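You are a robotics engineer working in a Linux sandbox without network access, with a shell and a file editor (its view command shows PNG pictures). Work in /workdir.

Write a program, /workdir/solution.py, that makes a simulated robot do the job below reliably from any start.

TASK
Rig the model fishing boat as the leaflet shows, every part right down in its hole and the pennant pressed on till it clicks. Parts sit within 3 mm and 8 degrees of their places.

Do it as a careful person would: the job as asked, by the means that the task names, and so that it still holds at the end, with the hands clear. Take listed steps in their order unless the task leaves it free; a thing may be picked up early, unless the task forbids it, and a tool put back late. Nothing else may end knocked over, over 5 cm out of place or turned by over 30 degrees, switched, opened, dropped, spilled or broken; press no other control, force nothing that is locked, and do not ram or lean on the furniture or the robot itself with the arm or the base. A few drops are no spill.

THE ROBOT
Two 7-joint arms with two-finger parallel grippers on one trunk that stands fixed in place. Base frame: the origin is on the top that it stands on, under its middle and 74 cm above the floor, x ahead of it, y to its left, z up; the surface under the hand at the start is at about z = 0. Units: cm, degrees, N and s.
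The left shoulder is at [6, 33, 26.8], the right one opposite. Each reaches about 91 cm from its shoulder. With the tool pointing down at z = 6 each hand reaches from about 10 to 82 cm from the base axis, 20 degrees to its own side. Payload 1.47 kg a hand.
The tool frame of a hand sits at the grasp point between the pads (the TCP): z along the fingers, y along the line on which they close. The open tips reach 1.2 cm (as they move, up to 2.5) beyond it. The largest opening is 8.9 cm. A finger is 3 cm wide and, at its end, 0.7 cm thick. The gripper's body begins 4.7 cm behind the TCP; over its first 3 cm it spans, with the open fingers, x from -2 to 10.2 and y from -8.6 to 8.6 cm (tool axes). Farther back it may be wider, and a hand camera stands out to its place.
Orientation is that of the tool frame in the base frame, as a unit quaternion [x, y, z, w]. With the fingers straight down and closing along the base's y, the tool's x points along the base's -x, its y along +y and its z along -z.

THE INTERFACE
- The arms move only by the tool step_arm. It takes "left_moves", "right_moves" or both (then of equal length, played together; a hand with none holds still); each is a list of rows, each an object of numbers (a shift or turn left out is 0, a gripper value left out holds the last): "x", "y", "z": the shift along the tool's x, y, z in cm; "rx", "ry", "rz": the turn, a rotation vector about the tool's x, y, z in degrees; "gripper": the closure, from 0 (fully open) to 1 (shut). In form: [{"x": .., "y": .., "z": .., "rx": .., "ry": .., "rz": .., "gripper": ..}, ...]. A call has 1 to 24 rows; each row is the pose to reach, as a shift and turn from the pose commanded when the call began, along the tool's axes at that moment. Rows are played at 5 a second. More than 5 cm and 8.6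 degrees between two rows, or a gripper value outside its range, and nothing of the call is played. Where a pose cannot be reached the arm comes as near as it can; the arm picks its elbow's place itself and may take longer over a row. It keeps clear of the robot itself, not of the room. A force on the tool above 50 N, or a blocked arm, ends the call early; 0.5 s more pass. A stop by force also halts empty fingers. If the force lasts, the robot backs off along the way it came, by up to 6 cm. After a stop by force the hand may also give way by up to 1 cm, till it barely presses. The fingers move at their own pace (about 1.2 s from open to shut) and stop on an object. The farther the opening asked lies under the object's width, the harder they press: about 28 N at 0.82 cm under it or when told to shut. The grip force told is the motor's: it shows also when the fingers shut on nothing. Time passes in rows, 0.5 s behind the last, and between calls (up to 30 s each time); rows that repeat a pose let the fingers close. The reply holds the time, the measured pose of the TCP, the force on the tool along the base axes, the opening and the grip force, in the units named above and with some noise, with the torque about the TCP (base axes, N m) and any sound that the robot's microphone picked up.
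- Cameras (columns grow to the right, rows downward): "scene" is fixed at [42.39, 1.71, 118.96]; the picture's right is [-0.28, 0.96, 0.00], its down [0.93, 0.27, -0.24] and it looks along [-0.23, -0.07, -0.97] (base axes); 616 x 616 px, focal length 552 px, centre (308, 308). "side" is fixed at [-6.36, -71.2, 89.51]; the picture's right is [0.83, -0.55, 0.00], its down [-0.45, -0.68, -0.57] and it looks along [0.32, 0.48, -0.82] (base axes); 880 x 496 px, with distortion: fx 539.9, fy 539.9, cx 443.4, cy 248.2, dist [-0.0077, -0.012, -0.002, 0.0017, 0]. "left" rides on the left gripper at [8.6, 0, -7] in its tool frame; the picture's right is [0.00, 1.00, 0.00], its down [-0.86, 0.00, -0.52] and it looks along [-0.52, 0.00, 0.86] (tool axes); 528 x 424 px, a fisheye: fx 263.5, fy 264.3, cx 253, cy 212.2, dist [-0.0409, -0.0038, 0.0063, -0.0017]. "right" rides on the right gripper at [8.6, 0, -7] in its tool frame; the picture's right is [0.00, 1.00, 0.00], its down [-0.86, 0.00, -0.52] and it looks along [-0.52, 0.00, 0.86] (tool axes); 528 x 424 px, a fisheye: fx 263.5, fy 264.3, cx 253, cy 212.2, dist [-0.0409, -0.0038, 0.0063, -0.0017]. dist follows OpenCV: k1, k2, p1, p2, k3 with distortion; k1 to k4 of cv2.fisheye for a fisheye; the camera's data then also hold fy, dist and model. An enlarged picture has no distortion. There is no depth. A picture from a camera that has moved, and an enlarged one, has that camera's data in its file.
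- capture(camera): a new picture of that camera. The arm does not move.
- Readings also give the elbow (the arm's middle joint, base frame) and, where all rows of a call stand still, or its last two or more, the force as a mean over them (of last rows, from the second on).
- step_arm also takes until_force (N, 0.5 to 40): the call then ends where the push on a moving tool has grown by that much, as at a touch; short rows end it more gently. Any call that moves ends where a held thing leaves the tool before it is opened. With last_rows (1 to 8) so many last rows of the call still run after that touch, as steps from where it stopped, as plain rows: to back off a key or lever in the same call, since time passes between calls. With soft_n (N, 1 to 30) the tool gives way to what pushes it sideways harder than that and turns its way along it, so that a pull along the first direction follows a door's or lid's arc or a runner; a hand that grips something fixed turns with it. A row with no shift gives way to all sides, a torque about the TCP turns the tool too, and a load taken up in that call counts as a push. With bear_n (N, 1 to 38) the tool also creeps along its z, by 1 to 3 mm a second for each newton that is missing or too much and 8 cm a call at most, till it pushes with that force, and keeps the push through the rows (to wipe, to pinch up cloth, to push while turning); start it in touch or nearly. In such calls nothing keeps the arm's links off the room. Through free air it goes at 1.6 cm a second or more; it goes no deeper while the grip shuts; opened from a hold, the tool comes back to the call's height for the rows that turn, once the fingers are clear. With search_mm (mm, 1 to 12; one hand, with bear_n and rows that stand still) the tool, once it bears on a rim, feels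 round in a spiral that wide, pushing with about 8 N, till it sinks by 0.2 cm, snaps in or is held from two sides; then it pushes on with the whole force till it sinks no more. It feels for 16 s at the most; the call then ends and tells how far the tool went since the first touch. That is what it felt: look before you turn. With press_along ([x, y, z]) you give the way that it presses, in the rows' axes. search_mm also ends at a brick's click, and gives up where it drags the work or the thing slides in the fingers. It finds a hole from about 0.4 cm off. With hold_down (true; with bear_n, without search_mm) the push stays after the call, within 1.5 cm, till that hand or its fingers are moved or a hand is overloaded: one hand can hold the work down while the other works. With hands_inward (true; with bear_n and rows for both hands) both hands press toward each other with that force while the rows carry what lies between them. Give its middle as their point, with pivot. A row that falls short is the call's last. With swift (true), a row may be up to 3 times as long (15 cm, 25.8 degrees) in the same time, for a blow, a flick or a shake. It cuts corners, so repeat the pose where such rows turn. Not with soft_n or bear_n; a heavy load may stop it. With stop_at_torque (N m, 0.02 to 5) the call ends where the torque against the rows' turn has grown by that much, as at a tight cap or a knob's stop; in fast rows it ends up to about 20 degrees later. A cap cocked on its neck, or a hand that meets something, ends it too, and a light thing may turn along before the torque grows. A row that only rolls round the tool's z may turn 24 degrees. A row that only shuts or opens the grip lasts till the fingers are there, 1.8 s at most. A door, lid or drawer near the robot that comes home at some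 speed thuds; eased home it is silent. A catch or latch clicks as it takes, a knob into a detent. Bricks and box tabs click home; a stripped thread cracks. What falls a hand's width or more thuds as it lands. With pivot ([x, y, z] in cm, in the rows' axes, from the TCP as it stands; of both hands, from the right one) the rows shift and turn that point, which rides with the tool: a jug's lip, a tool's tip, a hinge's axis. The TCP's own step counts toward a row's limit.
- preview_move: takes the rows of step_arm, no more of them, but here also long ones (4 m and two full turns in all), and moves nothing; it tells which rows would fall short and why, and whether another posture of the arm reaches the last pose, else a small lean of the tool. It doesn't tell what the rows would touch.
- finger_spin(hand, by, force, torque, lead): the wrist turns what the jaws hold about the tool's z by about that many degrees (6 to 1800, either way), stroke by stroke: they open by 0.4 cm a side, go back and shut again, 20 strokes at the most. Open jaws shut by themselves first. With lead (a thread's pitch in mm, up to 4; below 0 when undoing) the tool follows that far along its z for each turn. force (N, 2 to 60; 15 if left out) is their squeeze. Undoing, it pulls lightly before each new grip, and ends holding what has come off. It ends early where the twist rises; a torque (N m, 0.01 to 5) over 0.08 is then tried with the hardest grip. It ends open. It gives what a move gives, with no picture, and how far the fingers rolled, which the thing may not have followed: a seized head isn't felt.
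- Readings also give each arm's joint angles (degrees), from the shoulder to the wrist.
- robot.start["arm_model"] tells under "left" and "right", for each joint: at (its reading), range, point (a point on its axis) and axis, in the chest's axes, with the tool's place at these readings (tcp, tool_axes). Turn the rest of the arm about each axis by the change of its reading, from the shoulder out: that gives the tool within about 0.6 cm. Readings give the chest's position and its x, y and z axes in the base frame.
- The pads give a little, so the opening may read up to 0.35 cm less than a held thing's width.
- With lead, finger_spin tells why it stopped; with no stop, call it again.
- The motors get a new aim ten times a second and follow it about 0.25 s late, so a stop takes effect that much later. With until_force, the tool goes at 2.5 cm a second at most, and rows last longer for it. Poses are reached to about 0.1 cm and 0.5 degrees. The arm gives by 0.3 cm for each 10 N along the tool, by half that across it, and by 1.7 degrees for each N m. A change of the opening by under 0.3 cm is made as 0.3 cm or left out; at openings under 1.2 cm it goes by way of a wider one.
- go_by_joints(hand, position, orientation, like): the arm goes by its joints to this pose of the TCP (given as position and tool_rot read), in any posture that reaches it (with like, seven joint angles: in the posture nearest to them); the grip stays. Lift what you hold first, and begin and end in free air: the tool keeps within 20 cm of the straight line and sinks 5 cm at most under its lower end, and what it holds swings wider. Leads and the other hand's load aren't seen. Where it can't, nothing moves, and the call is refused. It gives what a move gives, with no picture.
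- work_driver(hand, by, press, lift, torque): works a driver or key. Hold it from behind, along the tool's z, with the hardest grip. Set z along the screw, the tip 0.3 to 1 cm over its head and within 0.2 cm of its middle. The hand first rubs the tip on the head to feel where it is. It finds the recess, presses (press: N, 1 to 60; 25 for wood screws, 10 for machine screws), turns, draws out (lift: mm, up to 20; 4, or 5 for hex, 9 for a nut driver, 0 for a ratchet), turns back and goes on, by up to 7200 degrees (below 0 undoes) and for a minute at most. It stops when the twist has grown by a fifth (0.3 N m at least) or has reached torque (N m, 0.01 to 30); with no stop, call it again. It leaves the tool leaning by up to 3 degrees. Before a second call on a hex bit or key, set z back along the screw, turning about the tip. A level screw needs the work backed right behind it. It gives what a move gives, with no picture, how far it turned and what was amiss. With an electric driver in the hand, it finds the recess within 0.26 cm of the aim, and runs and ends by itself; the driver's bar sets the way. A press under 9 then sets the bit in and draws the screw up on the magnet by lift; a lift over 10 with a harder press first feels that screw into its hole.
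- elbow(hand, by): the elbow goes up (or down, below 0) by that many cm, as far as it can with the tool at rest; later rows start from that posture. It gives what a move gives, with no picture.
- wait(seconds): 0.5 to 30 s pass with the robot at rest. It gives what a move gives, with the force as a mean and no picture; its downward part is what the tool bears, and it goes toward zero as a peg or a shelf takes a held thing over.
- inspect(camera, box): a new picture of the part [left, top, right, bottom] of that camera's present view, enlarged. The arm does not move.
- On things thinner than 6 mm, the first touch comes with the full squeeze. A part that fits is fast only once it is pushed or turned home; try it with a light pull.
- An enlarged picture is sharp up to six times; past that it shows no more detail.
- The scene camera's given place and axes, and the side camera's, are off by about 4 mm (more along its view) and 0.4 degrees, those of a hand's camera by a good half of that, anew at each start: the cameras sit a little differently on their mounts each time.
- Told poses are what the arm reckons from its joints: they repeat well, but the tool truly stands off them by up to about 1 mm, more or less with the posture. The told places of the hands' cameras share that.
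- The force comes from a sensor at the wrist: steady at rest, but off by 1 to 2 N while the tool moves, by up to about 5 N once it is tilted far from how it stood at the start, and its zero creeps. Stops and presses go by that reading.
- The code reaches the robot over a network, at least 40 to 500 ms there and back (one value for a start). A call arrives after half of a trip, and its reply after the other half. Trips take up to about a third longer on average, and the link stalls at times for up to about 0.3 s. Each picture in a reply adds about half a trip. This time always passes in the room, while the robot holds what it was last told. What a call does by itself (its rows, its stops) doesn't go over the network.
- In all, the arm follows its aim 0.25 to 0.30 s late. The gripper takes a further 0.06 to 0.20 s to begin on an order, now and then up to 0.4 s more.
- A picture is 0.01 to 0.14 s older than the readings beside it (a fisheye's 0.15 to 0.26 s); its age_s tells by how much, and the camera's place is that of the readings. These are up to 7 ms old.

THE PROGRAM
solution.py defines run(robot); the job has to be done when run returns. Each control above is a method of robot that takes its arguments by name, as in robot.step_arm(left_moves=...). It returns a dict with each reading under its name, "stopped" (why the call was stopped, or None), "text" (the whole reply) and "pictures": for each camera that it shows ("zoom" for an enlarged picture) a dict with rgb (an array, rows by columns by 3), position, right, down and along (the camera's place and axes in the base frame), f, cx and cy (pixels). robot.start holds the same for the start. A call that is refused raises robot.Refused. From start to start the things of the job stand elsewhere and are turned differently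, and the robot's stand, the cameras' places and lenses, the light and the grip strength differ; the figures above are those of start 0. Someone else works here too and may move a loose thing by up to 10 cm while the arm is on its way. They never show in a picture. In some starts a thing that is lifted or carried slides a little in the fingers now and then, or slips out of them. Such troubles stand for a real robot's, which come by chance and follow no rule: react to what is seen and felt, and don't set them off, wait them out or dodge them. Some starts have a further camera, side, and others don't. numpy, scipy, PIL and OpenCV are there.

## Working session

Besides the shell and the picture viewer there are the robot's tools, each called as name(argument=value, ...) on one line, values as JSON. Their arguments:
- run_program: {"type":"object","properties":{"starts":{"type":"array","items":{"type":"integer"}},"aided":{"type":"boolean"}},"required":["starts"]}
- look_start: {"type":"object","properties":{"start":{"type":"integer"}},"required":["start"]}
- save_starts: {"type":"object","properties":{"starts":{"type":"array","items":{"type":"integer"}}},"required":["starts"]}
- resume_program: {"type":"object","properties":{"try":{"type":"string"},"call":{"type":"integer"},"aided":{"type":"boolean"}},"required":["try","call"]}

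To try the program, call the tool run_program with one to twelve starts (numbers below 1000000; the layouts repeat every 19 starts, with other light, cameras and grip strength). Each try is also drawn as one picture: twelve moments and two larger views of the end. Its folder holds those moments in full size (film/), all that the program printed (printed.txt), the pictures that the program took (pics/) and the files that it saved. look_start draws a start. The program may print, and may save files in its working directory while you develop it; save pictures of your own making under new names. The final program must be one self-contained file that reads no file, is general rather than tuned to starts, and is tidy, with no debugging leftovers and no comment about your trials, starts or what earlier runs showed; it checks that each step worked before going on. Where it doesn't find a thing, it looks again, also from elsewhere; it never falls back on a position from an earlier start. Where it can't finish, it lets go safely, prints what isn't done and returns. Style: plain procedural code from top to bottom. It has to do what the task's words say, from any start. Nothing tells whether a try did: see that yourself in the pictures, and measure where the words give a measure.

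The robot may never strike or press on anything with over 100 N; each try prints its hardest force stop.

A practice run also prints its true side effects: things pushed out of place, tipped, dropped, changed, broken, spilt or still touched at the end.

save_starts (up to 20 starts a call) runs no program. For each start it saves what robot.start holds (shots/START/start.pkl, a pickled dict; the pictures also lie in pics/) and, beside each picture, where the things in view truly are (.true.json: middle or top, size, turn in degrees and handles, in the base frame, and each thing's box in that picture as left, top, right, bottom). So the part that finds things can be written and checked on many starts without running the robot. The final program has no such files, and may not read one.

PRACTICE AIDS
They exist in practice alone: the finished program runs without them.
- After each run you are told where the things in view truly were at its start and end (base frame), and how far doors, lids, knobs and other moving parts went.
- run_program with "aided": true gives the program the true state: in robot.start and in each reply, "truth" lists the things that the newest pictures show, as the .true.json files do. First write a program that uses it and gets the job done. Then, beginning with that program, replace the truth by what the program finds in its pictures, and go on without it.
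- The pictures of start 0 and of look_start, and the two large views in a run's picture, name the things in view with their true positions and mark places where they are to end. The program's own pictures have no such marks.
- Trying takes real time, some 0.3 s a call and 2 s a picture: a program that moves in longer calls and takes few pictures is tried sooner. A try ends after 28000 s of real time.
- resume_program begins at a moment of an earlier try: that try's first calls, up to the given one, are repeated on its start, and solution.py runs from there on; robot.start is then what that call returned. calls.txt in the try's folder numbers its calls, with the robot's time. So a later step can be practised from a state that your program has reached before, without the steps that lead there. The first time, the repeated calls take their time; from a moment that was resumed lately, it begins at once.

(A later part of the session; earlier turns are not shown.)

```bash
cd /workdir && cat src/e_vision.py src/f_finding.py
```

```text
# ---------------------------------------------------------------- matching shapes to pictures

EDGE_DIRECTIONS = 8
TINT = np.array([[1, -1, 0], [0, -1, 1], [1 / 3, 1 / 3, 1 / 3]], np.float32)
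# Mean and spread of log(red / green), log(blue / green) and log(brightness / that of the table).
COLOURS = {
    "table": ((-0.11, -0.23, 0.0), (0.045, 0.05, 0.25)), "green": ((-0.23, -0.36, -0.18), (0.08, 0.06, 0.25)),
    "wood": ((0.3, -0.46, 0.22), (0.055, 0.07, 0.18)), "brown": ((0.41, -0.48, 0.0), (0.07, 0.09, 0.22)),
    "dark": ((0.38, -0.34, -0.45), (0.07, 0.12, 0.32)), "black": ((0.08, -0.14, -0.7), (0.11, 0.11, 0.32)),
    "white": ((0.09, -0.15, 0.45), (0.08, 0.08, 0.28)), "red": ((0.72, -0.3, -0.25), (0.11, 0.12, 0.25)),
    "juice": ((0.68, -0.52, -0.6), (0.18, 0.16, 0.25)), "yellow": ((0.35, -0.85, -0.1), (0.1, 0.17, 0.3)),
    "blue": ((-0.05, 0.42, -0.15), (0.13, 0.2, 0.3))}


def read_picture(hand, shot):
    """Prepare an enlarged picture: its true camera pose, its edges and what stands in its way."""
    told = Rotation.from_matrix(np.column_stack([shot["right"], shot["down"], shot["along"]])).as_matrix()
    arm = now[hand]
    arm["tool"] = tool = pose(shot["position"], told) @ inverse(CAMERA)
    smooth = cv2.GaussianBlur(shot["rgb"].astype(np.float32), (0, 0), 1.0)
    slopes = np.array([cv2.Sobel(smooth, -1, 1, 0), cv2.Sobel(smooth, -1, 0, 1)]) / 8
    grain = np.percentile(np.sqrt((slopes[:, ::4, ::4] ** 2).sum((0, 3))), 35)
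    finger = pose((0, arm["width"] / 2, tip_reach(arm["width"])))
    gripper = {"finger 1": tool @ finger, "finger 2": tool @ pose(axes=turn(EZ, 180)) @ finger, "palm": tool}
    return dict(smooth=smooth, slopes=slopes, faint=max(1.5, 2.5 * grain), f=shot["f"],
                centre=np.array([shot["cx"], shot["cy"]]) - 0.5, size=np.array(smooth.shape[1::-1]),
                camera=tool @ arm["camera"], tool=tool, gripper=gripper, hand=hand, distances=[])


def snap(hand, points, least=3.0):
    """An enlarged picture from the hand's camera that shows these points, and at least that many cm."""
    lens = now["robot"].start["pictures"][hand]
    seen = apply(inverse(now[hand]["tool"] @ now[hand]["camera"]), np.atleast_2d(points))
    seen = np.vstack([seen, seen.mean(0) + box(least, least, 0)])
    matrix = np.array([[lens["f"], 0, lens["cx"]], [0, lens["fy"], lens["cy"]], [0, 0, 1]])
    flat = seen[None, :, :2] / seen[None, :, 2:].clip(1)
    pixels = cv2.fisheye.distortPoints(flat, matrix, np.array(lens["dist"]))[0].clip((70, 20), (440, 370))
    middle, half = (pixels.min(0) + pixels.max(0)) / 2, (np.ptp(pixels, axis=0) / 2 + 8).clip(36, 125)
    frame = np.r_[middle - half, middle + half].clip(0).astype(int).tolist()
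    time.sleep(0.25)    # pictures are older than the readings, so the arm must have stood still a while
    return read_picture(hand, now["robot"].inspect(camera=hand, box=frame)["pictures"]["zoom"])


def project(picture, points):
    seen = apply(inverse(picture["camera"]), points)
    return seen[..., :2] / seen[..., 2:].clip(0.5) * picture["f"] + picture["centre"]


def sight(picture, pixels):
    """The directions in which the camera sees these pixels."""
    flat = (pixels - picture["centre"]) / picture["f"]
    return flat @ picture["camera"][:3, :2].T + picture["camera"][:3, 2]


def in_frame(picture, pixels, border=4):
    return ((pixels > border) & (pixels < picture["size"] - 1 - border)).all(-1)


def screens(picture, *but):
    """The poses of all that is known to stand in the picture, but for the things named."""
    things = {**places, **picture["gripper"]}
    for hand in HANDS:
        if now[hand]["holds"]:
            tool = picture["tool"] if hand == picture["hand"] else now[hand]["tool"]
            things[now[hand]["holds"]] = tool @ now[hand]["hold"]
    return {name: T for name, T in things.items() if name not in but}


def first_hits(picture, things, targets):
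    """For the line of sight to each target: the share of it at which it meets a thing, and that colour."""
    eye = picture["camera"][:3, 3]
    rays = unit(targets - eye)
    shares, colours = np.full(len(targets), np.inf), np.full(len(targets), "table", "U8")
    for name, T in things.items():
        body, back = SHAPES[kind(name)], inverse(T)
        middle = apply(T, body["middle"]) - eye
        near = np.flatnonzero(middle @ middle - (rays @ middle) ** 2 < body["radius"] ** 2)
        if len(near):
            hits = ray_hits(body, apply(back, eye), apply(back, targets[near]))
            nearer = hits.min(1) < shares[near]
            shares[near[nearer]] = hits.min(1)[nearer]
            colours[near[nearer]] = body["colours"][hits.argmin(1)[nearer]]
    return shares, colours


def view_of(picture, name, *with_it):
    """The picture made ready for matching one thing against all else that is known."""
    return dict(picture, body=SHAPES[kind(name)], screens=screens(picture, name, *with_it))


def colour_gains(view):
    """For each colour, at half size: how much better it explains each pixel than the known things do."""
    if "gains" not in view:
        tints = np.log(view["smooth"][::2, ::2] + 8) @ TINT.T
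        rows, columns = np.mgrid[2:view["size"][1]:6, 2:view["size"][0]:6]
        ends = view["camera"][:3, 3] + 50 * sight(view, np.column_stack([columns.ravel(), rows.ravel()]))
        expected = first_hits(view, view["screens"], ends)[1].reshape(rows.shape)
        casts = np.vstack([tints[1::3, 1::3][expected == colour] - mean for colour, (mean, _) in COLOURS.items()])
        casts = np.vstack([casts[abs(casts[:, :2]).max(1) < 0.14], [(0, 0, 4.7)] * 50])
        tints -= np.median(casts, axis=0)
        odds = {colour: -0.25 * (((tints - np.float32(mean)) / np.float32(spread)) ** 2).sum(2)
                for colour, (mean, spread) in COLOURS.items()}
        best = np.max(list(odds.values()), axis=0).clip(-3)
        likeness = {colour: np.exp(odd - best) for colour, odd in odds.items()}
        explained = np.zeros_like(best)
        for colour in np.unique(expected):
            around = cv2.dilate(np.float32(expected == colour), np.ones((3, 3)))
            explained = np.maximum(explained, cv2.resize(around, best.shape[::-1]) * likeness.get(colour, 1))
        view["gains"] = {colour: like - explained for colour, like in likeness.items()}
    return view["gains"]


def edge_distances(view):
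    """For each direction of an edge's normal: the distance from each pixel to the nearest such edge."""
    if not view["distances"]:
        gx, gy = view["slopes"]
        edges = cv2.Canny(np.int16(gx * 16), np.int16(gy * 16), view["faint"] * 10, view["faint"] * 20,
                          L2gradient=True) > 0
        doubled = np.arctan2((2 * gx * gy).sum(2), (gx * gx - gy * gy).sum(2))
        for direction in np.arange(EDGE_DIRECTIONS) * 2 * np.pi / EDGE_DIRECTIONS:
            others = np.ones(edges.shape, np.uint8)
            others[edges] = np.cos(doubled[edges] - direction) < 0.76
            view["distances"].append(cv2.distanceTransform(others, cv2.DIST_L2, 3).clip(0, 1000))
    return view["distances"]


def outline(view, T, count=300):
    """Points of the body at which the picture should show an edge, and the edge's normal there."""
    body, eye = view["body"], apply(inverse(T), view["camera"][:3, 3])
    ends = body["corners"][body["ends"]]
    facing = np.einsum("ekj,ej->ek", body["normals"], eye - ends[:, 0])
    edges = np.flatnonzero((facing[:, 0] * facing[:, 1] < 0) & (body["colours"][body["owner"]] != "any"))
    lengths = np.linalg.norm(unit(ends[edges, 1] - eye) - unit(ends[edges, 0] - eye), axis=1) * view["f"]
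    stations = np.arange(0.5, lengths.sum(), 1.5)
    on = np.searchsorted(np.cumsum(lengths), stations)
    share = ((np.cumsum(lengths)[on] - stations) / lengths[on])[:, None]
    edges = edges[on]
    points = ends[edges, 0] * share + ends[edges, 1] * (1 - share)
    shown = np.flatnonzero(in_frame(view, project(view, apply(T, points))))
    shown = shown[::len(shown) // count + 1]
    points, edges = points[shown], edges[shown]
    outward = unit(np.cross(ends[edges, 1] - ends[edges, 0], points - eye))
    outward *= np.sign((outward * body["normals"][edges].sum(1)).sum(1))[:, None]
    pixel = outward * np.linalg.norm(points - eye, axis=1, keepdims=True) / view["f"]
    own = body["owner"][edges]
    within, beside = ray_hits(body, eye, points - 0.6 * pixel), ray_hits(body, eye, points + 1.5 * pixel)
    keep = np.isfinite(within.min(1)) & (within.argmin(1) == own) & (beside.min(1) > 0.97)
    keep &= (beside.min(1) > 1.02) | (body["colours"][beside.argmin(1)] != body["colours"][own])
    hidden = first_hits(view, view["screens"], apply(T, np.vstack([points - 2 * pixel, points + 3 * pixel])))[0]
    keep &= hidden.reshape(2, -1).min(0) > 1 - 0.3 / np.linalg.norm(points - eye, axis=1)
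    return points[keep], unit((outward[keep] @ T[:3, :3].T @ view["camera"][:3, :3])[:, :2])


def visible_dots(view, T, count=400):
    """Points of the body's surface that the picture should show, their colours and their shares of its view."""
    body, eye = view["body"], apply(inverse(T), view["camera"][:3, 3])
    dots, colours = body["dots"][:count], body["colours"][body["dot_owner"][:count]]
    facing = (body["dot_normals"][:count] * unit(eye - dots)).sum(1)
    keep = (facing > 0.15) & (colours != "any")
    keep[keep] = ray_hits(body, eye, dots[keep]).min(1) > 0.9999
    whole = facing[keep].sum()
    keep &= in_frame(view, project(view, apply(T, dots)))
    keep[keep] = first_hits(view, view["screens"], apply(T, dots[keep]))[0] > 0.99
    return dots[keep], colours[keep], facing[keep] / max(whole, 1e-9)


def rate(view, T, poses, slack):
    """How well edges and colours in the view suit each of these poses near T, within the slack (cm)."""
    def values(image, points, shrink):
        pixels = project(view, points @ poses[:, :3, :3].transpose(0, 2, 1) + poses[:, None, :3, 3])
        return cv2.remap(image, np.float32(pixels / shrink), None, cv2.INTER_LINEAR, borderMode=cv2.BORDER_REPLICATE)

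    scale = view["f"] / np.linalg.norm(apply(T, view["body"]["middle"]) - view["camera"][:3, 3])
    scores = np.zeros(len(poses))
    points, normals = outline(view, T, 200)
    directions = np.round(np.arctan2(normals[:, 1], normals[:, 0]) / np.pi * EDGE_DIRECTIONS) % EDGE_DIRECTIONS
    counts = np.bincount(directions.astype(int), minlength=EDGE_DIRECTIONS)
    for direction in np.flatnonzero(counts):
        apart = values(edge_distances(view)[direction], points[directions == direction], 1)
        near = 1 / (1 + (apart / np.hypot(1.2, slack * scale)) ** 2)
        scores += near.mean(1) * counts[direction] ** 0.7 / ((counts ** 0.7).sum() + 5)
    dots, colours, shares = visible_dots(view, T)
    for colour in np.unique(colours):
        scores += 0.5 * values(colour_gains(view)[colour], dots[colours == colour], 2) @ shares[colours == colour]
    return scores


def nearest_edges(picture, pixels, normals, reach):
    """Along each normal, the offset (pixels) to the likeliest edge and how clear that edge is."""
    offsets = np.arange(-reach - 1, reach + 2.0)
    grid = (pixels[:, None] + normals[:, None] * offsets[:, None]).astype(np.float32)
    gx, gy = (cv2.remap(slope, grid, None, cv2.INTER_LINEAR) for slope in picture["slopes"])
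    nx, ny = normals.T[:, :, None, None]
    across, along = np.linalg.norm(gx * nx + gy * ny, axis=2), np.linalg.norm(gx * ny - gy * nx, axis=2)
    before, here, after = across[:, :-2], across[:, 1:-1], across[:, 2:]
    clear = ((here - 2 * along[:, 1:-1]).clip(0) / picture["faint"]) ** 2
    clear = clear / (clear + 1) * (here > before) * (here >= after)
    best = np.arange(len(pixels)), (clear * here ** 0.25 * np.exp(-(offsets[1:-1] / reach) ** 2)).argmax(1)
    fraction = (before - after)[best] / (2 * (before - 2 * here + after)[best] - 1e-9)
    return offsets[1:-1][best[1]] + fraction.clip(-1, 1), clear[best]


def refine(views, T, frame, play, change=np.zeros(6), reaches=(8, 5, 3, 2)):
    """Pull the outline onto the edges in all the views.

    The play is the expected error of T along and about the frame's axes, the change a first guess at it.
    Gives the pose, and the share of the outline that then lies on an edge.
    """
    inner = inverse(frame) @ T
    T, support = frame @ twist(change * play) @ inner, 0.0
    for reach in reaches:
        rows = []
        for view in views:
            points, normals = outline(view, T)
            if len(points) < 10:
                continue
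            points = apply(T, points)
            offsets, clear = nearest_edges(view, project(view, points), normals, reach)
            seen = apply(inverse(view["camera"]), points)
            scale = view["f"] / seen[:, 2]
            pull = np.column_stack([normals, -(normals * seen[:, :2]).sum(1) / seen[:, 2]]) * scale[:, None]
            pull = pull @ view["camera"][:3, :3].T @ frame[:3, :3]
            rates = np.hstack([pull, np.cross(apply(inverse(frame), points), pull)]) * play
            rows.append(np.column_stack([rates, offsets, clear, np.hypot(1.5, 0.04 * scale)]))
        if not rows:
            return T, 0.0
        rows = np.vstack(rows)
        rates, (offsets, clear, noise) = rows[:, :6], rows[:, 6:].T
        update = np.zeros(6)
        for _ in range(5):
            misses = offsets - rates @ update
            weights = clear / noise ** 2 / (1 + (misses / np.maximum(reach / 3, noise / 2)) ** 2)
            update = np.linalg.solve(rates.T * weights @ rates + np.eye(6), rates.T * weights @ offsets - change)
        change = change + update
        T = frame @ twist(change * play) @ inner
        support = np.mean(clear * (abs(misses) < noise))
    return T, support


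def fit(views, T, frame, play):
    """The pose near T that suits the views best, and its support; frame and play as for refine."""
    chance, play = np.random.default_rng(0), np.asarray(play)
    inner = inverse(frame) @ T
    extent = max(play[:3].max(), play[3:].max() * views[0]["body"]["radius"])
    best = np.zeros((1, 6))
    for spread in (1.3, 0.3, 0.1):
        changes = np.vstack([best, best[chance.integers(len(best), size=1200)] + spread * chance.normal(size=(1200, 6))])
        moves = np.tile(np.eye(4), (len(changes), 1, 1))
        moves[:, :3, 3] = changes[:, :3] * play[:3]
        moves[:, :3, :3] = Rotation.from_rotvec(changes[:, 3:] * play[3:]).as_matrix()
        poses = frame @ moves @ inner
        scores = np.mean([rate(view, poses[0], poses, 0.25 * spread * extent) for view in views], axis=0)
        order = np.argsort(0.002 * (changes ** 2).sum(1) - scores)
        best = changes[order[:12]]
    results = [refine(views, T, frame, play, change) for change in (np.zeros(6), best[0])]
    return results[int(results[1][1] > results[0][1] + 0.01)]


def likely_spots(view):
    """Spots (strength, pixel) at which the colours of the view's thing gather unexplained."""
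    body, gains = view["body"], colour_gains(view)
    blur = 0.07 * np.sqrt(body["area"]) * view["f"] / view["camera"][2, 3]
    colours, counts = np.unique(body["colours"][body["dot_owner"]], return_counts=True)
    shrink = max(1, int(blur / 2))
    heat = 0
    for colour, share in zip(colours, counts / counts.sum()):
        if colour != "any":
            gain = cv2.resize(gains[colour].clip(0), None, fx=1 / shrink, fy=1 / shrink, interpolation=cv2.INTER_AREA)
            inner, outer = (ndimage.gaussian_filter(gain, wide * blur / shrink, mode="constant") for wide in (1, 3))
            telling = 0.1 if colour in ("white", "black") else 1
            heat = heat + np.sqrt(telling * share * (inner - outer).clip(0))
    rows, columns = np.nonzero(heat == ndimage.maximum_filter(heat, int(4 * blur / shrink) | 1).clip(0.05))
    return zip(heat[rows, columns], np.column_stack([columns, rows]) * 2 * shrink + shrink - 1)


def best_rests(view, name, pixel, level):
    """The best matches (score, pose) of the thing resting at that level about that pixel."""
    body, eye, ray = view["body"], view["camera"][:3, 3], sight(view, pixel)
    pitch = 0.12 + 0.05 * body["radius"]
    shifts = np.zeros((121, 4, 4))
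    shifts[:, :2, 3] = np.mgrid[-5:6, -5:6].reshape(2, -1).T * pitch
    matches = []
    for rest in rest_poses(name):
        repeats = len(same_turns(name, 12)) if abs(rest[2, 2]) > 0.99 else 1
        for yaw in range(0, 360 // repeats, 12):
            T = pose(level * EZ, turn(EZ, yaw)) @ rest
            facing = (-body["dot_normals"][:400] @ T[:3, :3].T @ ray).clip(0)
            seen = apply(T, facing @ body["dots"][:400] / facing.sum())
            T = shifted(T, eye + ray * (seen[2] - eye[2]) / ray[2] - seen)
            scores = rate(view, T, T + shifts, pitch)
            matches.append((scores.max(), T + shifts[scores.argmax()]))
    results = []
    for _, T in sorted(matches, key=lambda match: -match[0])[:5]:
        frame = pose(apply(T, body["middle"]))
        reach = int(np.clip(1.5 * pitch * view["f"] / eye[2], 3, 16))
        T = refine([view], T, frame, (pitch, pitch, 0.05, 0.002, 0.002, 0.15), reaches=(reach, reach, 3, 2))[0]
        results.append((rate(view, T, T[None], 0.05)[0], T))
    return results


def search(name, pictures, allowed, spots):
    """Matches (score, pose) of the thing at rest at the likeliest spots that are allowed, the best first."""
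    seeds = []
    for picture in pictures:
        view, eye = view_of(picture, name), picture["camera"][:3, 3]
        for heat, pixel in likely_spots(view):
            ray = sight(view, pixel)
            on_table = eye - ray * eye[2] / min(ray[2], -1e-3)
            if allowed(on_table):
                seeds.append((heat, view, pixel, on_table))
    matches = []
    for _, view, pixel, on_table in sorted(seeds, key=lambda seed: -seed[0])[:spots]:
        matches += best_rests(view, name, pixel, 0.0)
        for top in TOPS if name in SEATS else ():
            if np.isfinite(first_hits(view, {top: places[top]}, on_table[None])[0][0]):
                matches += best_rests(view, name, pixel, places[top][2, 3])
    apart, middle = [], SHAPES[kind(name)]["middle"]
    for score, T in sorted(matches, key=lambda match: -match[0]):
        if all(np.linalg.norm(apply(T, middle) - apply(known, middle)) > 4 for _, known in apart):
            apart.append((score, T))
    return apart


# ---------------------------------------------------------------- finding things

SURE = 0.55    # the share of a thing's outline that must lie on edges for it to count as seen


def middle_of(name, T=None):
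    return apply(places[name] if T is None else T, SHAPES[kind(name)]["middle"])


def corners_of(name, T=None):
    return apply(places[name] if T is None else T, SHAPES[kind(name)]["corners"])


def look_from(eyes, target, hands=HANDS):
    """Bring a hand's camera to the handiest of these points, facing the target; gives that hand."""
    room, choices = room_without(), []
    for hand in hands:
        postures = []
        for eye in eyes:
            along = unit(np.subtract(target, eye))
            across = unit(np.cross(along, EX))
            for roll in range(0, 360, 30):
                axes = np.column_stack([np.cross(across, along), across, along]) @ turn(EZ, roll) @ turn(EY, 16)
                postures.append(postures_for(hand, pose(eye - axes @ CAMERA[:3, 3], axes)))
        postures = np.vstack(postures)
        costs = strain(postures) + abs(postures - now[hand]["posture"]).mean(1) / 200
        best = np.argsort(costs)[:300]
        if len(best):
            gaps = free_gaps(hand, postures[best], tool_balls(hand), room, standing_arm(OTHER[hand], PARKED))
            choices += [(costs[i], hand, postures[i]) for i in best[gaps > 3.5][:1]]
    if not choices:
        raise Trouble("no camera can be brought there")
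    _, hand, posture = min(choices, key=lambda choice: choice[0])
    go(hand, posture)
    return hand


def calibrate(hand):
    """Find how the hand's camera truly sits from where it shows the fingers."""
    views = []
    for width, sides in ((2.0, (0,)), (WIDEST, (-5, 5))):
        set_opening(hand, width)
        for side in sides:
            picture = snap(hand, apply(now[hand]["tool"], (0.3, side, tip_reach(width) - 1.8)), 4.4)
            solids = [(colour, apply(inverse(picture["tool"]) @ T, points))
                      for name, T in picture["gripper"].items() for colour, points in SHAPES[kind(name)]["solids"]]
            views.append(dict(picture, camera=CAMERA, body=shape(*solids), screens={}))
    play = (0.25, 0.25, 0.5, 0.004, 0.004, 0.004)
    results = [refine(views, np.eye(4), CAMERA, play, np.r_[0, 0, depth, 0, 0, 0], (60, 40, 25, 15, 8, 5, 3))
               for depth in (-1.5, 0, 1.5)]
    T, support = max(results, key=lambda result: result[1])
    if support > SURE:
        now[hand]["camera"] = inverse(T) @ CAMERA


def overview(ahead=32.0):
    """Pictures from above along the whole work area."""
    pictures = []
    for hand, sides in (("right", (-15, -45)), ("left", (45, 15, 75))):
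        for side in sides:
            look_from([np.array([ahead, side, 55.0])], (32, side, 0), [hand])
            if now[hand]["camera"] is CAMERA and not now[hand]["holds"]:
                calibrate(hand)
            pictures.append(snap(hand, (32, side, 0), 57))
    return pictures


def find_leaflet(pictures):
    """The pose of the front edge of the large white board that stands behind the hull, or None."""
    grid = np.mgrid[30:80:0.5, -80:110:0.5, 0:1].transpose(1, 2, 3, 0)[:, :, 0]
    whiteness = np.full(grid.shape[:2], np.nan)
    for picture in pictures:
        white = cv2.morphologyEx(colour_gains(view_of(picture, "leaflet"))["white"], cv2.MORPH_CLOSE, np.ones((9, 9)))
        seen = cv2.remap(white, np.float32(project(picture, grid) / 2), None, cv2.INTER_NEAREST, borderValue=np.nan)
        whiteness = np.fmin(whiteness, seen)
    labels, count = ndimage.label(ndimage.binary_opening(whiteness > 0.3, iterations=2))
    results, views = [], [view_of(picture, "leaflet") for picture in pictures]
    for label in range(1, count + 1):
        points = grid[labels == label]
        rim = points[ConvexHull(points[:, :2]).vertices]
        for a, b in zip(rim, np.roll(rim, 1, axis=0)):
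            if b[1] - a[1] > max(8, abs(b[0] - a[0])):
                edge = pose(a, np.column_stack([np.cross(unit(b - a), EZ), unit(b - a), EZ]))
                local = apply(inverse(edge), points)
                front = local[local[:, 0] < 2, 1]
                if 34 < np.ptp(front) < 50:
                    edge = edge @ pose((0, (front.min() + front.max()) / 2, 0))
                    results.append(refine(views, edge, edge, (1, 2, 0.01, 0.001, 0.001, 0.05), reaches=(14, 8, 4, 3)))
    boards = [T for T, support in results if support > 0.3]
    return min(boards, key=lambda T: abs(T[1, 3] - places["hull"][1, 3]), default=None)


def on_table(point):
    return 0 < point[0] < 62


def in_work_area(point):
    """Whether a loose part may lie there: this side of the bottles and not behind the leaflet."""
    if "leaflet" in places:
        behind, aside, _ = apply(inverse(places["leaflet"]), point)
        if behind > 3 and abs(aside) < 21:
            return False
    return -5 < point[0] < 75 and ("clutter" not in places or point[1] > places["clutter"][1, 3] - 8)


def find_large(name, pictures):
    """Find the hull or a rack; gives the pictures, with any more that it took."""
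    for ahead in (22.0, 42.0, None):
        matches = search(name, pictures, on_table, 12)
        if matches and matches[0][0] > 1.0:
            places[name] = matches[0][1]
            return pictures
        if ahead:
            pictures = overview(ahead)
    raise Trouble(f"the {name.replace('_', ' ')} is nowhere to be seen")


def match_at(name, pictures, T):
    """How well the thing suits the best of the pictures at about that pose."""
    poses = np.array([shifted(T, shift) for shift in np.mgrid[-0.3:0.31:0.3, -0.3:0.31:0.3, 0:1].reshape(3, -1).T])
    return max((rate(view_of(picture, name), T, poses, 0.15).max() for picture in pictures
                if in_frame(picture, project(picture, middle_of(name, T)))), default=0)


def take_stock(pictures):
    """Note where everything on the table stands."""
    places.update({"post": pose(), **{"foot " + hand: pose(now[hand]["shoulder"] * (1, 1, 0)) for hand in HANDS}})
    for name in TOPS:
        pictures = find_large(name, pictures)
    on_rack = {name: slot for name, (rack, slot) in SLOTS.items() if rack == "sail_rack"}
    places["sail_rack"] = max((places["sail_rack"] @ pose(axes=turn(EZ, angle)) for angle in (0, 180)),
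                              key=lambda T: sum(match_at(name, pictures, T @ on_rack[name]) for name in on_rack))
    places.update({name: places[rack] @ slot for name, (rack, slot) in SLOTS.items() if name not in FITTINGS})
    leaflet = find_leaflet(pictures)
    if leaflet is not None:
        places["leaflet"] = leaflet
    bottles = [T for score, T in search("bottle", pictures, on_table, 14) if score > 0.72]
    places.update({f"bottle {number}": T for number, T in enumerate(bottles)})
    if bottles:
        places["clutter"] = pose(np.median(bottles, axis=0)[:3, 3])
    for name in FITTINGS:
        rack, slot = SLOTS[name]
        matches = [(match_at(name, pictures, places[rack] @ slot), places[rack] @ slot)]
        places[name] = max(matches + search(name, pictures, in_work_area, 4), key=lambda match: match[0])[1]
    now["floor"] = 0.0


def open_views(name, target, distance):
    """Points at that distance from which a thing at the target is in plain sight, slantwise from above."""
    others = {other: T for other, T in places.items() if other != name}
    eyes = target + distance * lathe([(0.4, 0.92)], sides=8)
    marks = target + box(3, 3, (0, 1))
    hidden = np.array([np.mean(first_hits(dict(camera=pose(eye)), others, marks)[0] < 0.98) for eye in eyes])
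    return eyes[hidden <= np.sort(hidden)[2]]


def confirm(name, target):
    """Look closely for a part about the target; tells whether it is there."""
    radius = SHAPES[kind(name)]["radius"]
    eyes = open_views(name, target, 30 + radius)
    hand = look_from(eyes, target)
    picture = snap(hand, target, 26 + 2 * radius)
    for _, T in search(name, [picture], in_work_area, 2):
        middle = middle_of(name, T)
        view = view_of(snap(hand, middle, 2.6 * radius), name)
        level = min((0, *(places[top][2, 3] for top in TOPS)), key=lambda z: abs(z - corners_of(name, T)[:, 2].min()))
        score, T = max(best_rests(view, name, project(view, middle), level), key=lambda match: match[0])
        if score > 0.85:
            places[name] = T
            return True
    return False


def locate(name):
    """Find a part anew: first where it was seen last, then all over the table."""
    places.pop(name, None)
    if confirm(name, middle_of(name, now["lost"][name]) * (1, 1, 0) + 2 * EZ):
        return
    for ahead in (32.0, 22.0, 42.0):
        for _, T in search(name, overview(ahead), in_work_area, 8)[:3]:
            if confirm(name, middle_of(name, T)):
                return
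    raise Trouble(f"the {name} is nowhere to be seen")
```

```bash
cd /workdir && cat src/g_planning.py src/h_job.py
```

```text
# ---------------------------------------------------------------- choosing grips

# How far the tips pass the grip point, and how far that point lies off the middle of the pads.
BITES = np.array([(depth, aside) for depth in (1.7, 1.1, 0.75, 0.45, 0.25) for aside in (0, -0.5, 0.5, -1, 1)])
BITE_COSTS = 0.35 / BITES[:, 0] + 0.5 * BITES[:, 1] ** 2 - 0.2
RELEASE = 0.9    # how much wider than the part the fingers open to let go


def hand_gaps(room, poses, balls, enough):
    """For each pose of the tool, the least gap between these balls of it and the room."""
    centres = balls[:, :3] @ poses[:, :3, :3].transpose(0, 2, 1) + poses[:, None, :3, 3]
    return room_gaps(room, centres, balls[:, 3], enough)


@functools.cache
def room_of(name):
    """The part alone, as something to keep off."""
    return dict(tree=cKDTree(SHAPES[kind(name)]["crust"]), floor=-np.inf)


def grip_families(name):
    """Each way (cost, point, axes, width) to turn the tool for a grip, in the part's frame."""
    for point, headings, width, cost in GRIPS[kind(name)]:
        for angle in headings:
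            for lean in range(-165, 181, 15):
                yield cost, point, turn(EZ, angle - 90) @ turn(EY, 180 + lean), width


def bite_poses(point, axes, width):
    return np.array([pose(point + axes @ (aside, 0, depth - tip_reach(width)), axes) for depth, aside in BITES])


def lean_cost(axes, steepest):
    """How unwelcome it is to lean the tool so; the camera may look down at most that far from upright."""
    lean = np.degrees(np.arccos(np.clip(-axes[2, 2], -1, 1)))
    slant = np.degrees(np.arccos(np.clip(axes[2] @ (0.6, 0, -0.8), -1, 1)))
    return np.inf if lean > 95 or slant > steepest else (lean / 65) ** 2 + 0.5 * (slant / steepest) ** 2


def leg(T, direction, gaps_at, wanted):
    """Tool poses from T in that direction, until gaps_at tells of the gap wanted or of the best there is."""
    poses = np.array([shifted(T, direction * distance) for distance in np.arange(1.5, 26, 1.5)])
    gaps = gaps_at(poses)
    return poses[:max(3, 1 + np.argmax(gaps >= min(wanted, gaps.max())))]


def station(hand, name, T, hold, opening, room):
    """How the arm stands with the part at T, backs off empty and rises loaded; None if it cannot."""
    tool = T @ inverse(hold)
    rough, other_arm = rough_hand(opening), standing_arm(OTHER[hand], PARKED)

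    def arm_costs(postures):
        centres, radii = arm_balls(hand, postures, rough)
        links = slice(FOREARM.start, len(LINK_BALLS))
        gaps = np.minimum(room_gaps(room, centres[:, links], radii[links]), robot_gaps(hand, centres, radii, other_arm))
        return np.where(gaps > 1.2, strain(postures) + 0.1 * (4.5 - gaps).clip(0) ** 2, np.inf)

    postures = postures_for(hand, tool)
    costs = arm_costs(postures) if len(postures) else np.array([np.inf])
    if np.isinf(costs.min()):
        return None
    back = leg(tool, -tool[:3, 2], lambda poses: np.minimum(
        hand_gaps(room, poses, rough, 2.5), hand_gaps(room_of(name), inverse(T) @ poses, rough, 2.5)), 2.5)
    up = leg(tool, EZ, lambda poses: hand_gaps(room, poses, np.vstack([rough, load_balls(name, hold)]), 4), 4)
    if hand_gaps(room, np.vstack([back, up]), fine_hand(opening), 0.3).min() < 0.15:
        return None
    for choice in np.argsort(costs)[:min(8, np.isfinite(costs).sum())]:
        ways = follow(hand, postures[choice], back), follow(hand, postures[choice], up)
        if ways[0] is not None and ways[1] is not None:
            cost = max(costs[choice], arm_costs(np.vstack(ways)).max())
            if np.isfinite(cost):
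                return dict(cost=cost, part=T, hold=hold, back=ways[0][-1], up=ways[1][-1])
    return None


def plan_carry(name, start, goals, tolls=0.0, patience=25):
    """The best hand, grip and postures that take the part from the start to one of the goals, or None."""
    room = room_without(name)
    families = list(grip_families(name))
    ends = [start, *goals]
    leans = np.array([[lean_cost(T[:3, :3] @ axes, 55 if end else 72) for end, T in enumerate(ends)]
                      for _, _, axes, _ in families])
    floors = np.array([family[0] for family in families])[:, None] + leans[:, :1] + leans[:, 1:] + tolls

    @functools.cache
    def bite_costs(family, end, slack):
        _, point, axes, width = families[family]
        poses = bite_poses(point, axes, width)
        if end is None:
            gaps = [hand_gaps(room_of(name), poses, fine_hand(width + extra), 0.1) for extra in (0, slack)]
            return np.where(np.min(gaps, axis=0) > -0.03, BITE_COSTS + 0.6 / slack - 0.3, np.inf)
        gaps = hand_gaps(room, ends[end] @ poses, fine_hand(width + slack), 0.3)
        return np.where(gaps > 0.1, 2 * (0.3 - gaps), np.inf)

    @functools.cache
    def stand(hand, family, bite, end, slack):
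        _, point, axes, width = families[family]
        return station(hand, name, ends[end], inverse(bite_poses(point, axes, width)[bite]), width + slack, room)

    best = dict(cost=np.inf)
    for family, goal in zip(*np.unravel_index(np.argsort(floors, axis=None), floors.shape)):
        if floors[family, goal] + 0.5 >= best["cost"] or patience <= 0:
            break
        slacks = (1.8, 0.9)
        costs = np.array([bite_costs(family, None, slack) + bite_costs(family, 0, slack) for slack in slacks])
        if np.isfinite(costs.min()):
            costs += floors[family, goal] + bite_costs(family, goal + 1, RELEASE)
        if costs.min() + 0.3 >= best["cost"]:
            continue
        wide, bite = np.unravel_index(costs.argmin(), costs.shape)
        patience -= np.isfinite(best["cost"])
        for hand in HANDS:
            pick = stand(hand, family, bite, 0, slacks[wide])
            put = pick and stand(hand, family, bite, goal + 1, RELEASE)
            if put and costs.min() + pick["cost"] + put["cost"] < best["cost"]:
                best = dict(cost=costs.min() + pick["cost"] + put["cost"], hand=hand, pick=pick, put=put,
                            width=families[family][3], slack=slacks[wide])
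    return best if np.isfinite(best["cost"]) else None


def seats_of(name):
    on, seat = SEATS[name]
    return [places[on] @ seat @ T for T in same_turns(name)]


def resting_places(name):
    """Poses in which the part could rest on the freest spots of the table."""
    crusts = np.vstack([apply(T, SHAPES[kind(other)]["crust"]) for other, T in places.items() if other != name])
    spots = np.mgrid[22:56:2, -50:60:2].reshape(2, -1).T
    merits = cKDTree(crusts[:, :2]).query(spots)[0].clip(0, 12) - 0.04 * np.linalg.norm(spots - (38, 0), axis=1)
    poses = []
    for _ in range(2):
        best = spots[merits.argmax()]
        merits[np.linalg.norm(spots - best, axis=1) < 15] = -np.inf
        for rest in rest_poses(name):
            repeats = len(same_turns(name, 45)) if abs(rest[2, 2]) > 0.99 and kind(name) not in ROUND else 1
            poses += [pose(np.r_[best, 0], turn(EZ, yaw)) @ rest for yaw in range(0, 360 // repeats, 45 // repeats)
                      if rest[2, 2] > -0.5]
    return poses


def plan_way(name):
    """The carry to the part's seat or, where that is awkward, to a better place on the table."""
    seats = seats_of(name)
    plan = plan_carry(name, places[name], seats)
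    if plan and plan["cost"] < 5:
        return plan
    stops, tolls = resting_places(name), [0] * len(seats)
    for T in stops:
        onward = plan_carry(name, T, seats, patience=2)
        tolls.append(1 + onward["cost"] if onward else 15 - 3 * T[2, 2])
    plan = plan_carry(name, places[name], seats + stops, np.array(tolls), 60)
    if not plan:
        raise Trouble(f"no grip reaches the {name}")
    return plan


def best_station(hand, goals):
    """The best way to bring the part, as it is held now, to one of the goals, or None."""
    arm, room = now[hand], room_without()
    opening = arm["width"] + RELEASE
    tools = np.array(goals) @ inverse(arm["hold"])
    best, least = None, np.inf
    for T, tool, gap in zip(goals, tools, hand_gaps(room, tools, fine_hand(opening), 0.3)):
        lean = lean_cost(tool[:3, :3], 75)
        put = gap > 0.05 and lean < least and station(hand, arm["holds"], T, arm["hold"], opening, room)
        if put and lean + put["cost"] < least:
            best, least = put, lean + put["cost"]
    return best


# ---------------------------------------------------------------- measuring


def in_slot(name):
    rack, slot = SLOTS[name]
    return name in places and is_near(places[name], places[rack] @ slot, 1.5, 12)


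def is_near(A, B, distance, angle):
    return np.linalg.norm(A[:3, 3] - B[:3, 3]) < distance and turn_angle(inverse(A) @ B) < angle


def nearest_seat(name, T):
    return min(seats_of(name), key=lambda seat: turn_angle(inverse(seat) @ T))


def note_place(name, T):
    """Note a thing's new pose, and that of the parts that stand on it."""
    change = T @ inverse(places[name])
    riders = now["seated"] if name == "hull" else [part for part in SLOTS if SLOTS[part][0] == name and in_slot(part)]
    for thing in [name, *riders]:
        places[thing] = change @ places[thing]


def measure(name, pictures, point, play):
    """Match a standing thing anew; its play is along the base's axes and about the point."""
    views = [view_of(picture, name) for picture in pictures]
    T, support = fit(views, places[name], pose(point), play)
    if support < SURE:
        now["lost"][name] = places[name]
        raise Trouble(f"the {name} is not where it was")
    if name == "hull":
        views = [dict(view, body=SHAPES["holes"]) for view in views]
        T = refine(views, T, pose(point), (0.1, 0.1, 0.15, 0.002, 0.002, 0.003))[0]
    note_place(name, T)


def is_long(name):
    return bool(SHAPES[kind(name)]["radius"] > 6)


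def measure_hold(hand, pictures):
    """See how the part lies in the fingers: as before, or else slid or turned between them."""
    arm = now[hand]
    T = arm["tool"] @ arm["hold"]
    views = [view_of(picture, arm["holds"]) for picture in pictures]
    pads = arm["tool"] @ pose((0, 0, tip_reach(arm["width"]) - 1))
    kept, slid = (fit(views, T, pads, play)
                  for play in ((0.05, 0.08, 0.05, 0.01, 0.01, 0.02), (0.5, 0.08, 0.5, 0.02, 0.12, 0.05)))
    T, support = slid if slid[1] > kept[1] + 0.08 else kept
    if support < 0.35:
        raise Trouble(f"the {arm['holds']} is not seen in the fingers")
    arm["hold"] = inverse(arm["tool"]) @ T


def portraits(hand):
    """A picture of the held part and, if it is long, one of its foot."""
    name, T = now[hand]["holds"], now[hand]["tool"] @ now[hand]["hold"]
    return [snap(hand, corners_of(name, T), 6)] + [snap(hand, T[:3, 3], 6) for _ in range(is_long(name))]


# ---------------------------------------------------------------- taking and fitting parts


def glide(hand, goal, force=6):
    """Move straight to the goal through what should be free air."""
    stopped = move(hand, goal, 0.5, until_force=force)["stopped"]
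    if stopped:
        raise Trouble(f"the {hand} hand was {stopped}")


def back_off(hand):
    """Draw the hand out into free air: upward with a load, else along its fingers."""
    arm, room, balls = now[hand], room_without(), tool_balls(hand)
    direction, wanted = (EZ, 4) if arm["holds"] else (-arm["tool"][:3, 2], 2.5)
    if hand_gaps(room, arm["tool"][None], balls, 3)[0] < 2:
        glide(hand, leg(arm["tool"], direction, lambda poses: hand_gaps(room, poses, balls, wanted), wanted)[-1], 20)


def take(name, plan):
    hand, grip = plan["hand"], inverse(plan["pick"]["hold"])
    arm = now[hand]
    lean = 0.035 if in_slot(name) else 0.003
    set_opening(hand, plan["width"] + plan["slack"])
    go(hand, plan["pick"]["back"])
    pictures = []
    for _ in range(3):
        pictures.append(snap(hand, corners_of(name), 6))
        measure(name, pictures, places[name][:3, 3], (0.4, 0.4, 0.15, lean, lean, 0.1))
        if not is_near(places[name], plan["pick"]["part"], 1, 10):
            raise Trouble(f"the {name} has moved")
        if is_near(arm["tool"], places[name] @ grip, 0.15, 1.5):
            break
        glide(hand, places[name] @ grip)
    set_opening(hand, 0)
    if abs(arm["width"] - plan["width"]) > 0.4:
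        set_opening(hand, plan["width"] + plan["slack"])
        now["lost"][name] = places[name]
        raise Trouble(f"the fingers have not got the {name}")
    arm.update(holds=name, hold=inverse(arm["tool"]) @ places.pop(name), bite=arm["width"])
    back_off(hand)


def let_go(hand):
    arm = now[hand]
    places[arm["holds"]] = arm["tool"] @ arm["hold"]
    arm.update(holds=None, hold=None)
    set_opening(hand, arm["width"] + RELEASE)


def set_down(hand, put):
    arm = now[hand]
    go(hand, put["up"])
    measure_hold(hand, portraits(hand))
    glide(hand, shifted(put["part"], EZ) @ inverse(arm["hold"]))
    move(hand, shifted(put["part"], -0.6 * EZ) @ inverse(arm["hold"]), 0.1, until_force=3)
    let_go(hand)
    back_off(hand)


def insert(hand, put):
    arm = now[hand]
    name = arm["holds"]
    on, stroke = SEATS[name][0], STROKES[kind(name)]
    seat = inverse(places[on]) @ nearest_seat(name, put["part"])

    def over_seat(height):
        return places[on] @ seat @ pose(height * EZ) @ inverse(arm["hold"])

    go(hand, put["up"])
    point = (places[on] @ seat)[:3, 3]
    play = (0.3, 0.3, 0.15, 0.002, 0.002, 0.02) if on == "hull" else (0.3, 0.3, 0.15, 0.01, 0.01, 0.02)
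    pictures = [snap(hand, point, 14)]
    measure(on, pictures, point, play)
    measure_hold(hand, portraits(hand))
    height = arm["tool"][2, 3] - over_seat(0)[2, 3]
    if not is_near(arm["tool"], over_seat(height), 0.25, 1.5):
        glide(hand, over_seat(height))
    glide(hand, over_seat(stroke + 1.5))
    foot = corners_of(name, arm["tool"] @ arm["hold"])
    foot = foot[np.linalg.norm(foot - point, axis=1) < 7.5]
    pictures.append(snap(hand, np.vstack([foot, point + box(3, 3, 0)])))
    measure(on, pictures, point, play)
    measure_hold(hand, pictures[-1:] + (portraits(hand)[:1] if is_long(name) else []))
    glide(hand, over_seat(stroke + 0.25))
    for force in (5, 12) + (35,) * (name == "pennant"):
        move(hand, over_seat(-0.3 - 0.03 * force), 0.1, until_force=force)
        off = inverse(places[on] @ seat) @ arm["tool"] @ arm["hold"]
        print("   off", name, off[:3, 3], turn_vector(off[:3, :3]))
    let_go(hand)
    now["seated"].append(name)
    pictures = [snap(hand, corners_of(name), 6)]
    back_off(hand)
    measure(name, pictures, point, (0.05, 0.05, 0.3, 0.01, 0.01, 0.02))


def is_home(name):
    return name in now["seated"]


def find_again(name):
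    if name in TOPS:
        old = places[name]
        find_large(name, overview())
        new, places[name] = places[name], old
        note_place(name, new)
    elif name not in now["seated"]:
        locate(name)
    del now["lost"][name]


def install(name):
    """Bring one part to its seat, going on from wherever a trouble leaves it."""
    for _ in range(10):
        try:
            for hand in HANDS:
                back_off(hand)
            for thing in list(now["lost"]):
                find_again(thing)
            hand = holder()
            if hand:
                put = best_station(hand, seats_of(name)) or best_station(hand, resting_places(name))
            elif is_home(name):
                return
            else:
                plan = plan_way(name)
                take(name, plan)
                hand, put = plan["hand"], plan["put"]
            if is_near(put["part"], nearest_seat(name, put["part"]), 1, 5):
                insert(hand, put)
            else:
                set_down(hand, put)
        except Trouble as trouble:
            print(f"Trying again: {trouble}")
    raise Trouble(f"the {name} would not go in")


def run(robot):
    begin(robot)
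    for hand in HANDS:
        tool = now[hand]["tool"]
        move(hand, shifted(tool, max(0, 40 - tool[2, 3]) * EZ), 4)
    take_stock(overview())
    for name in SEATS:
        if name in FITTINGS:
            now["lost"][name] = places[name]
        install(name)
    for hand in HANDS:
        park(hand)
```

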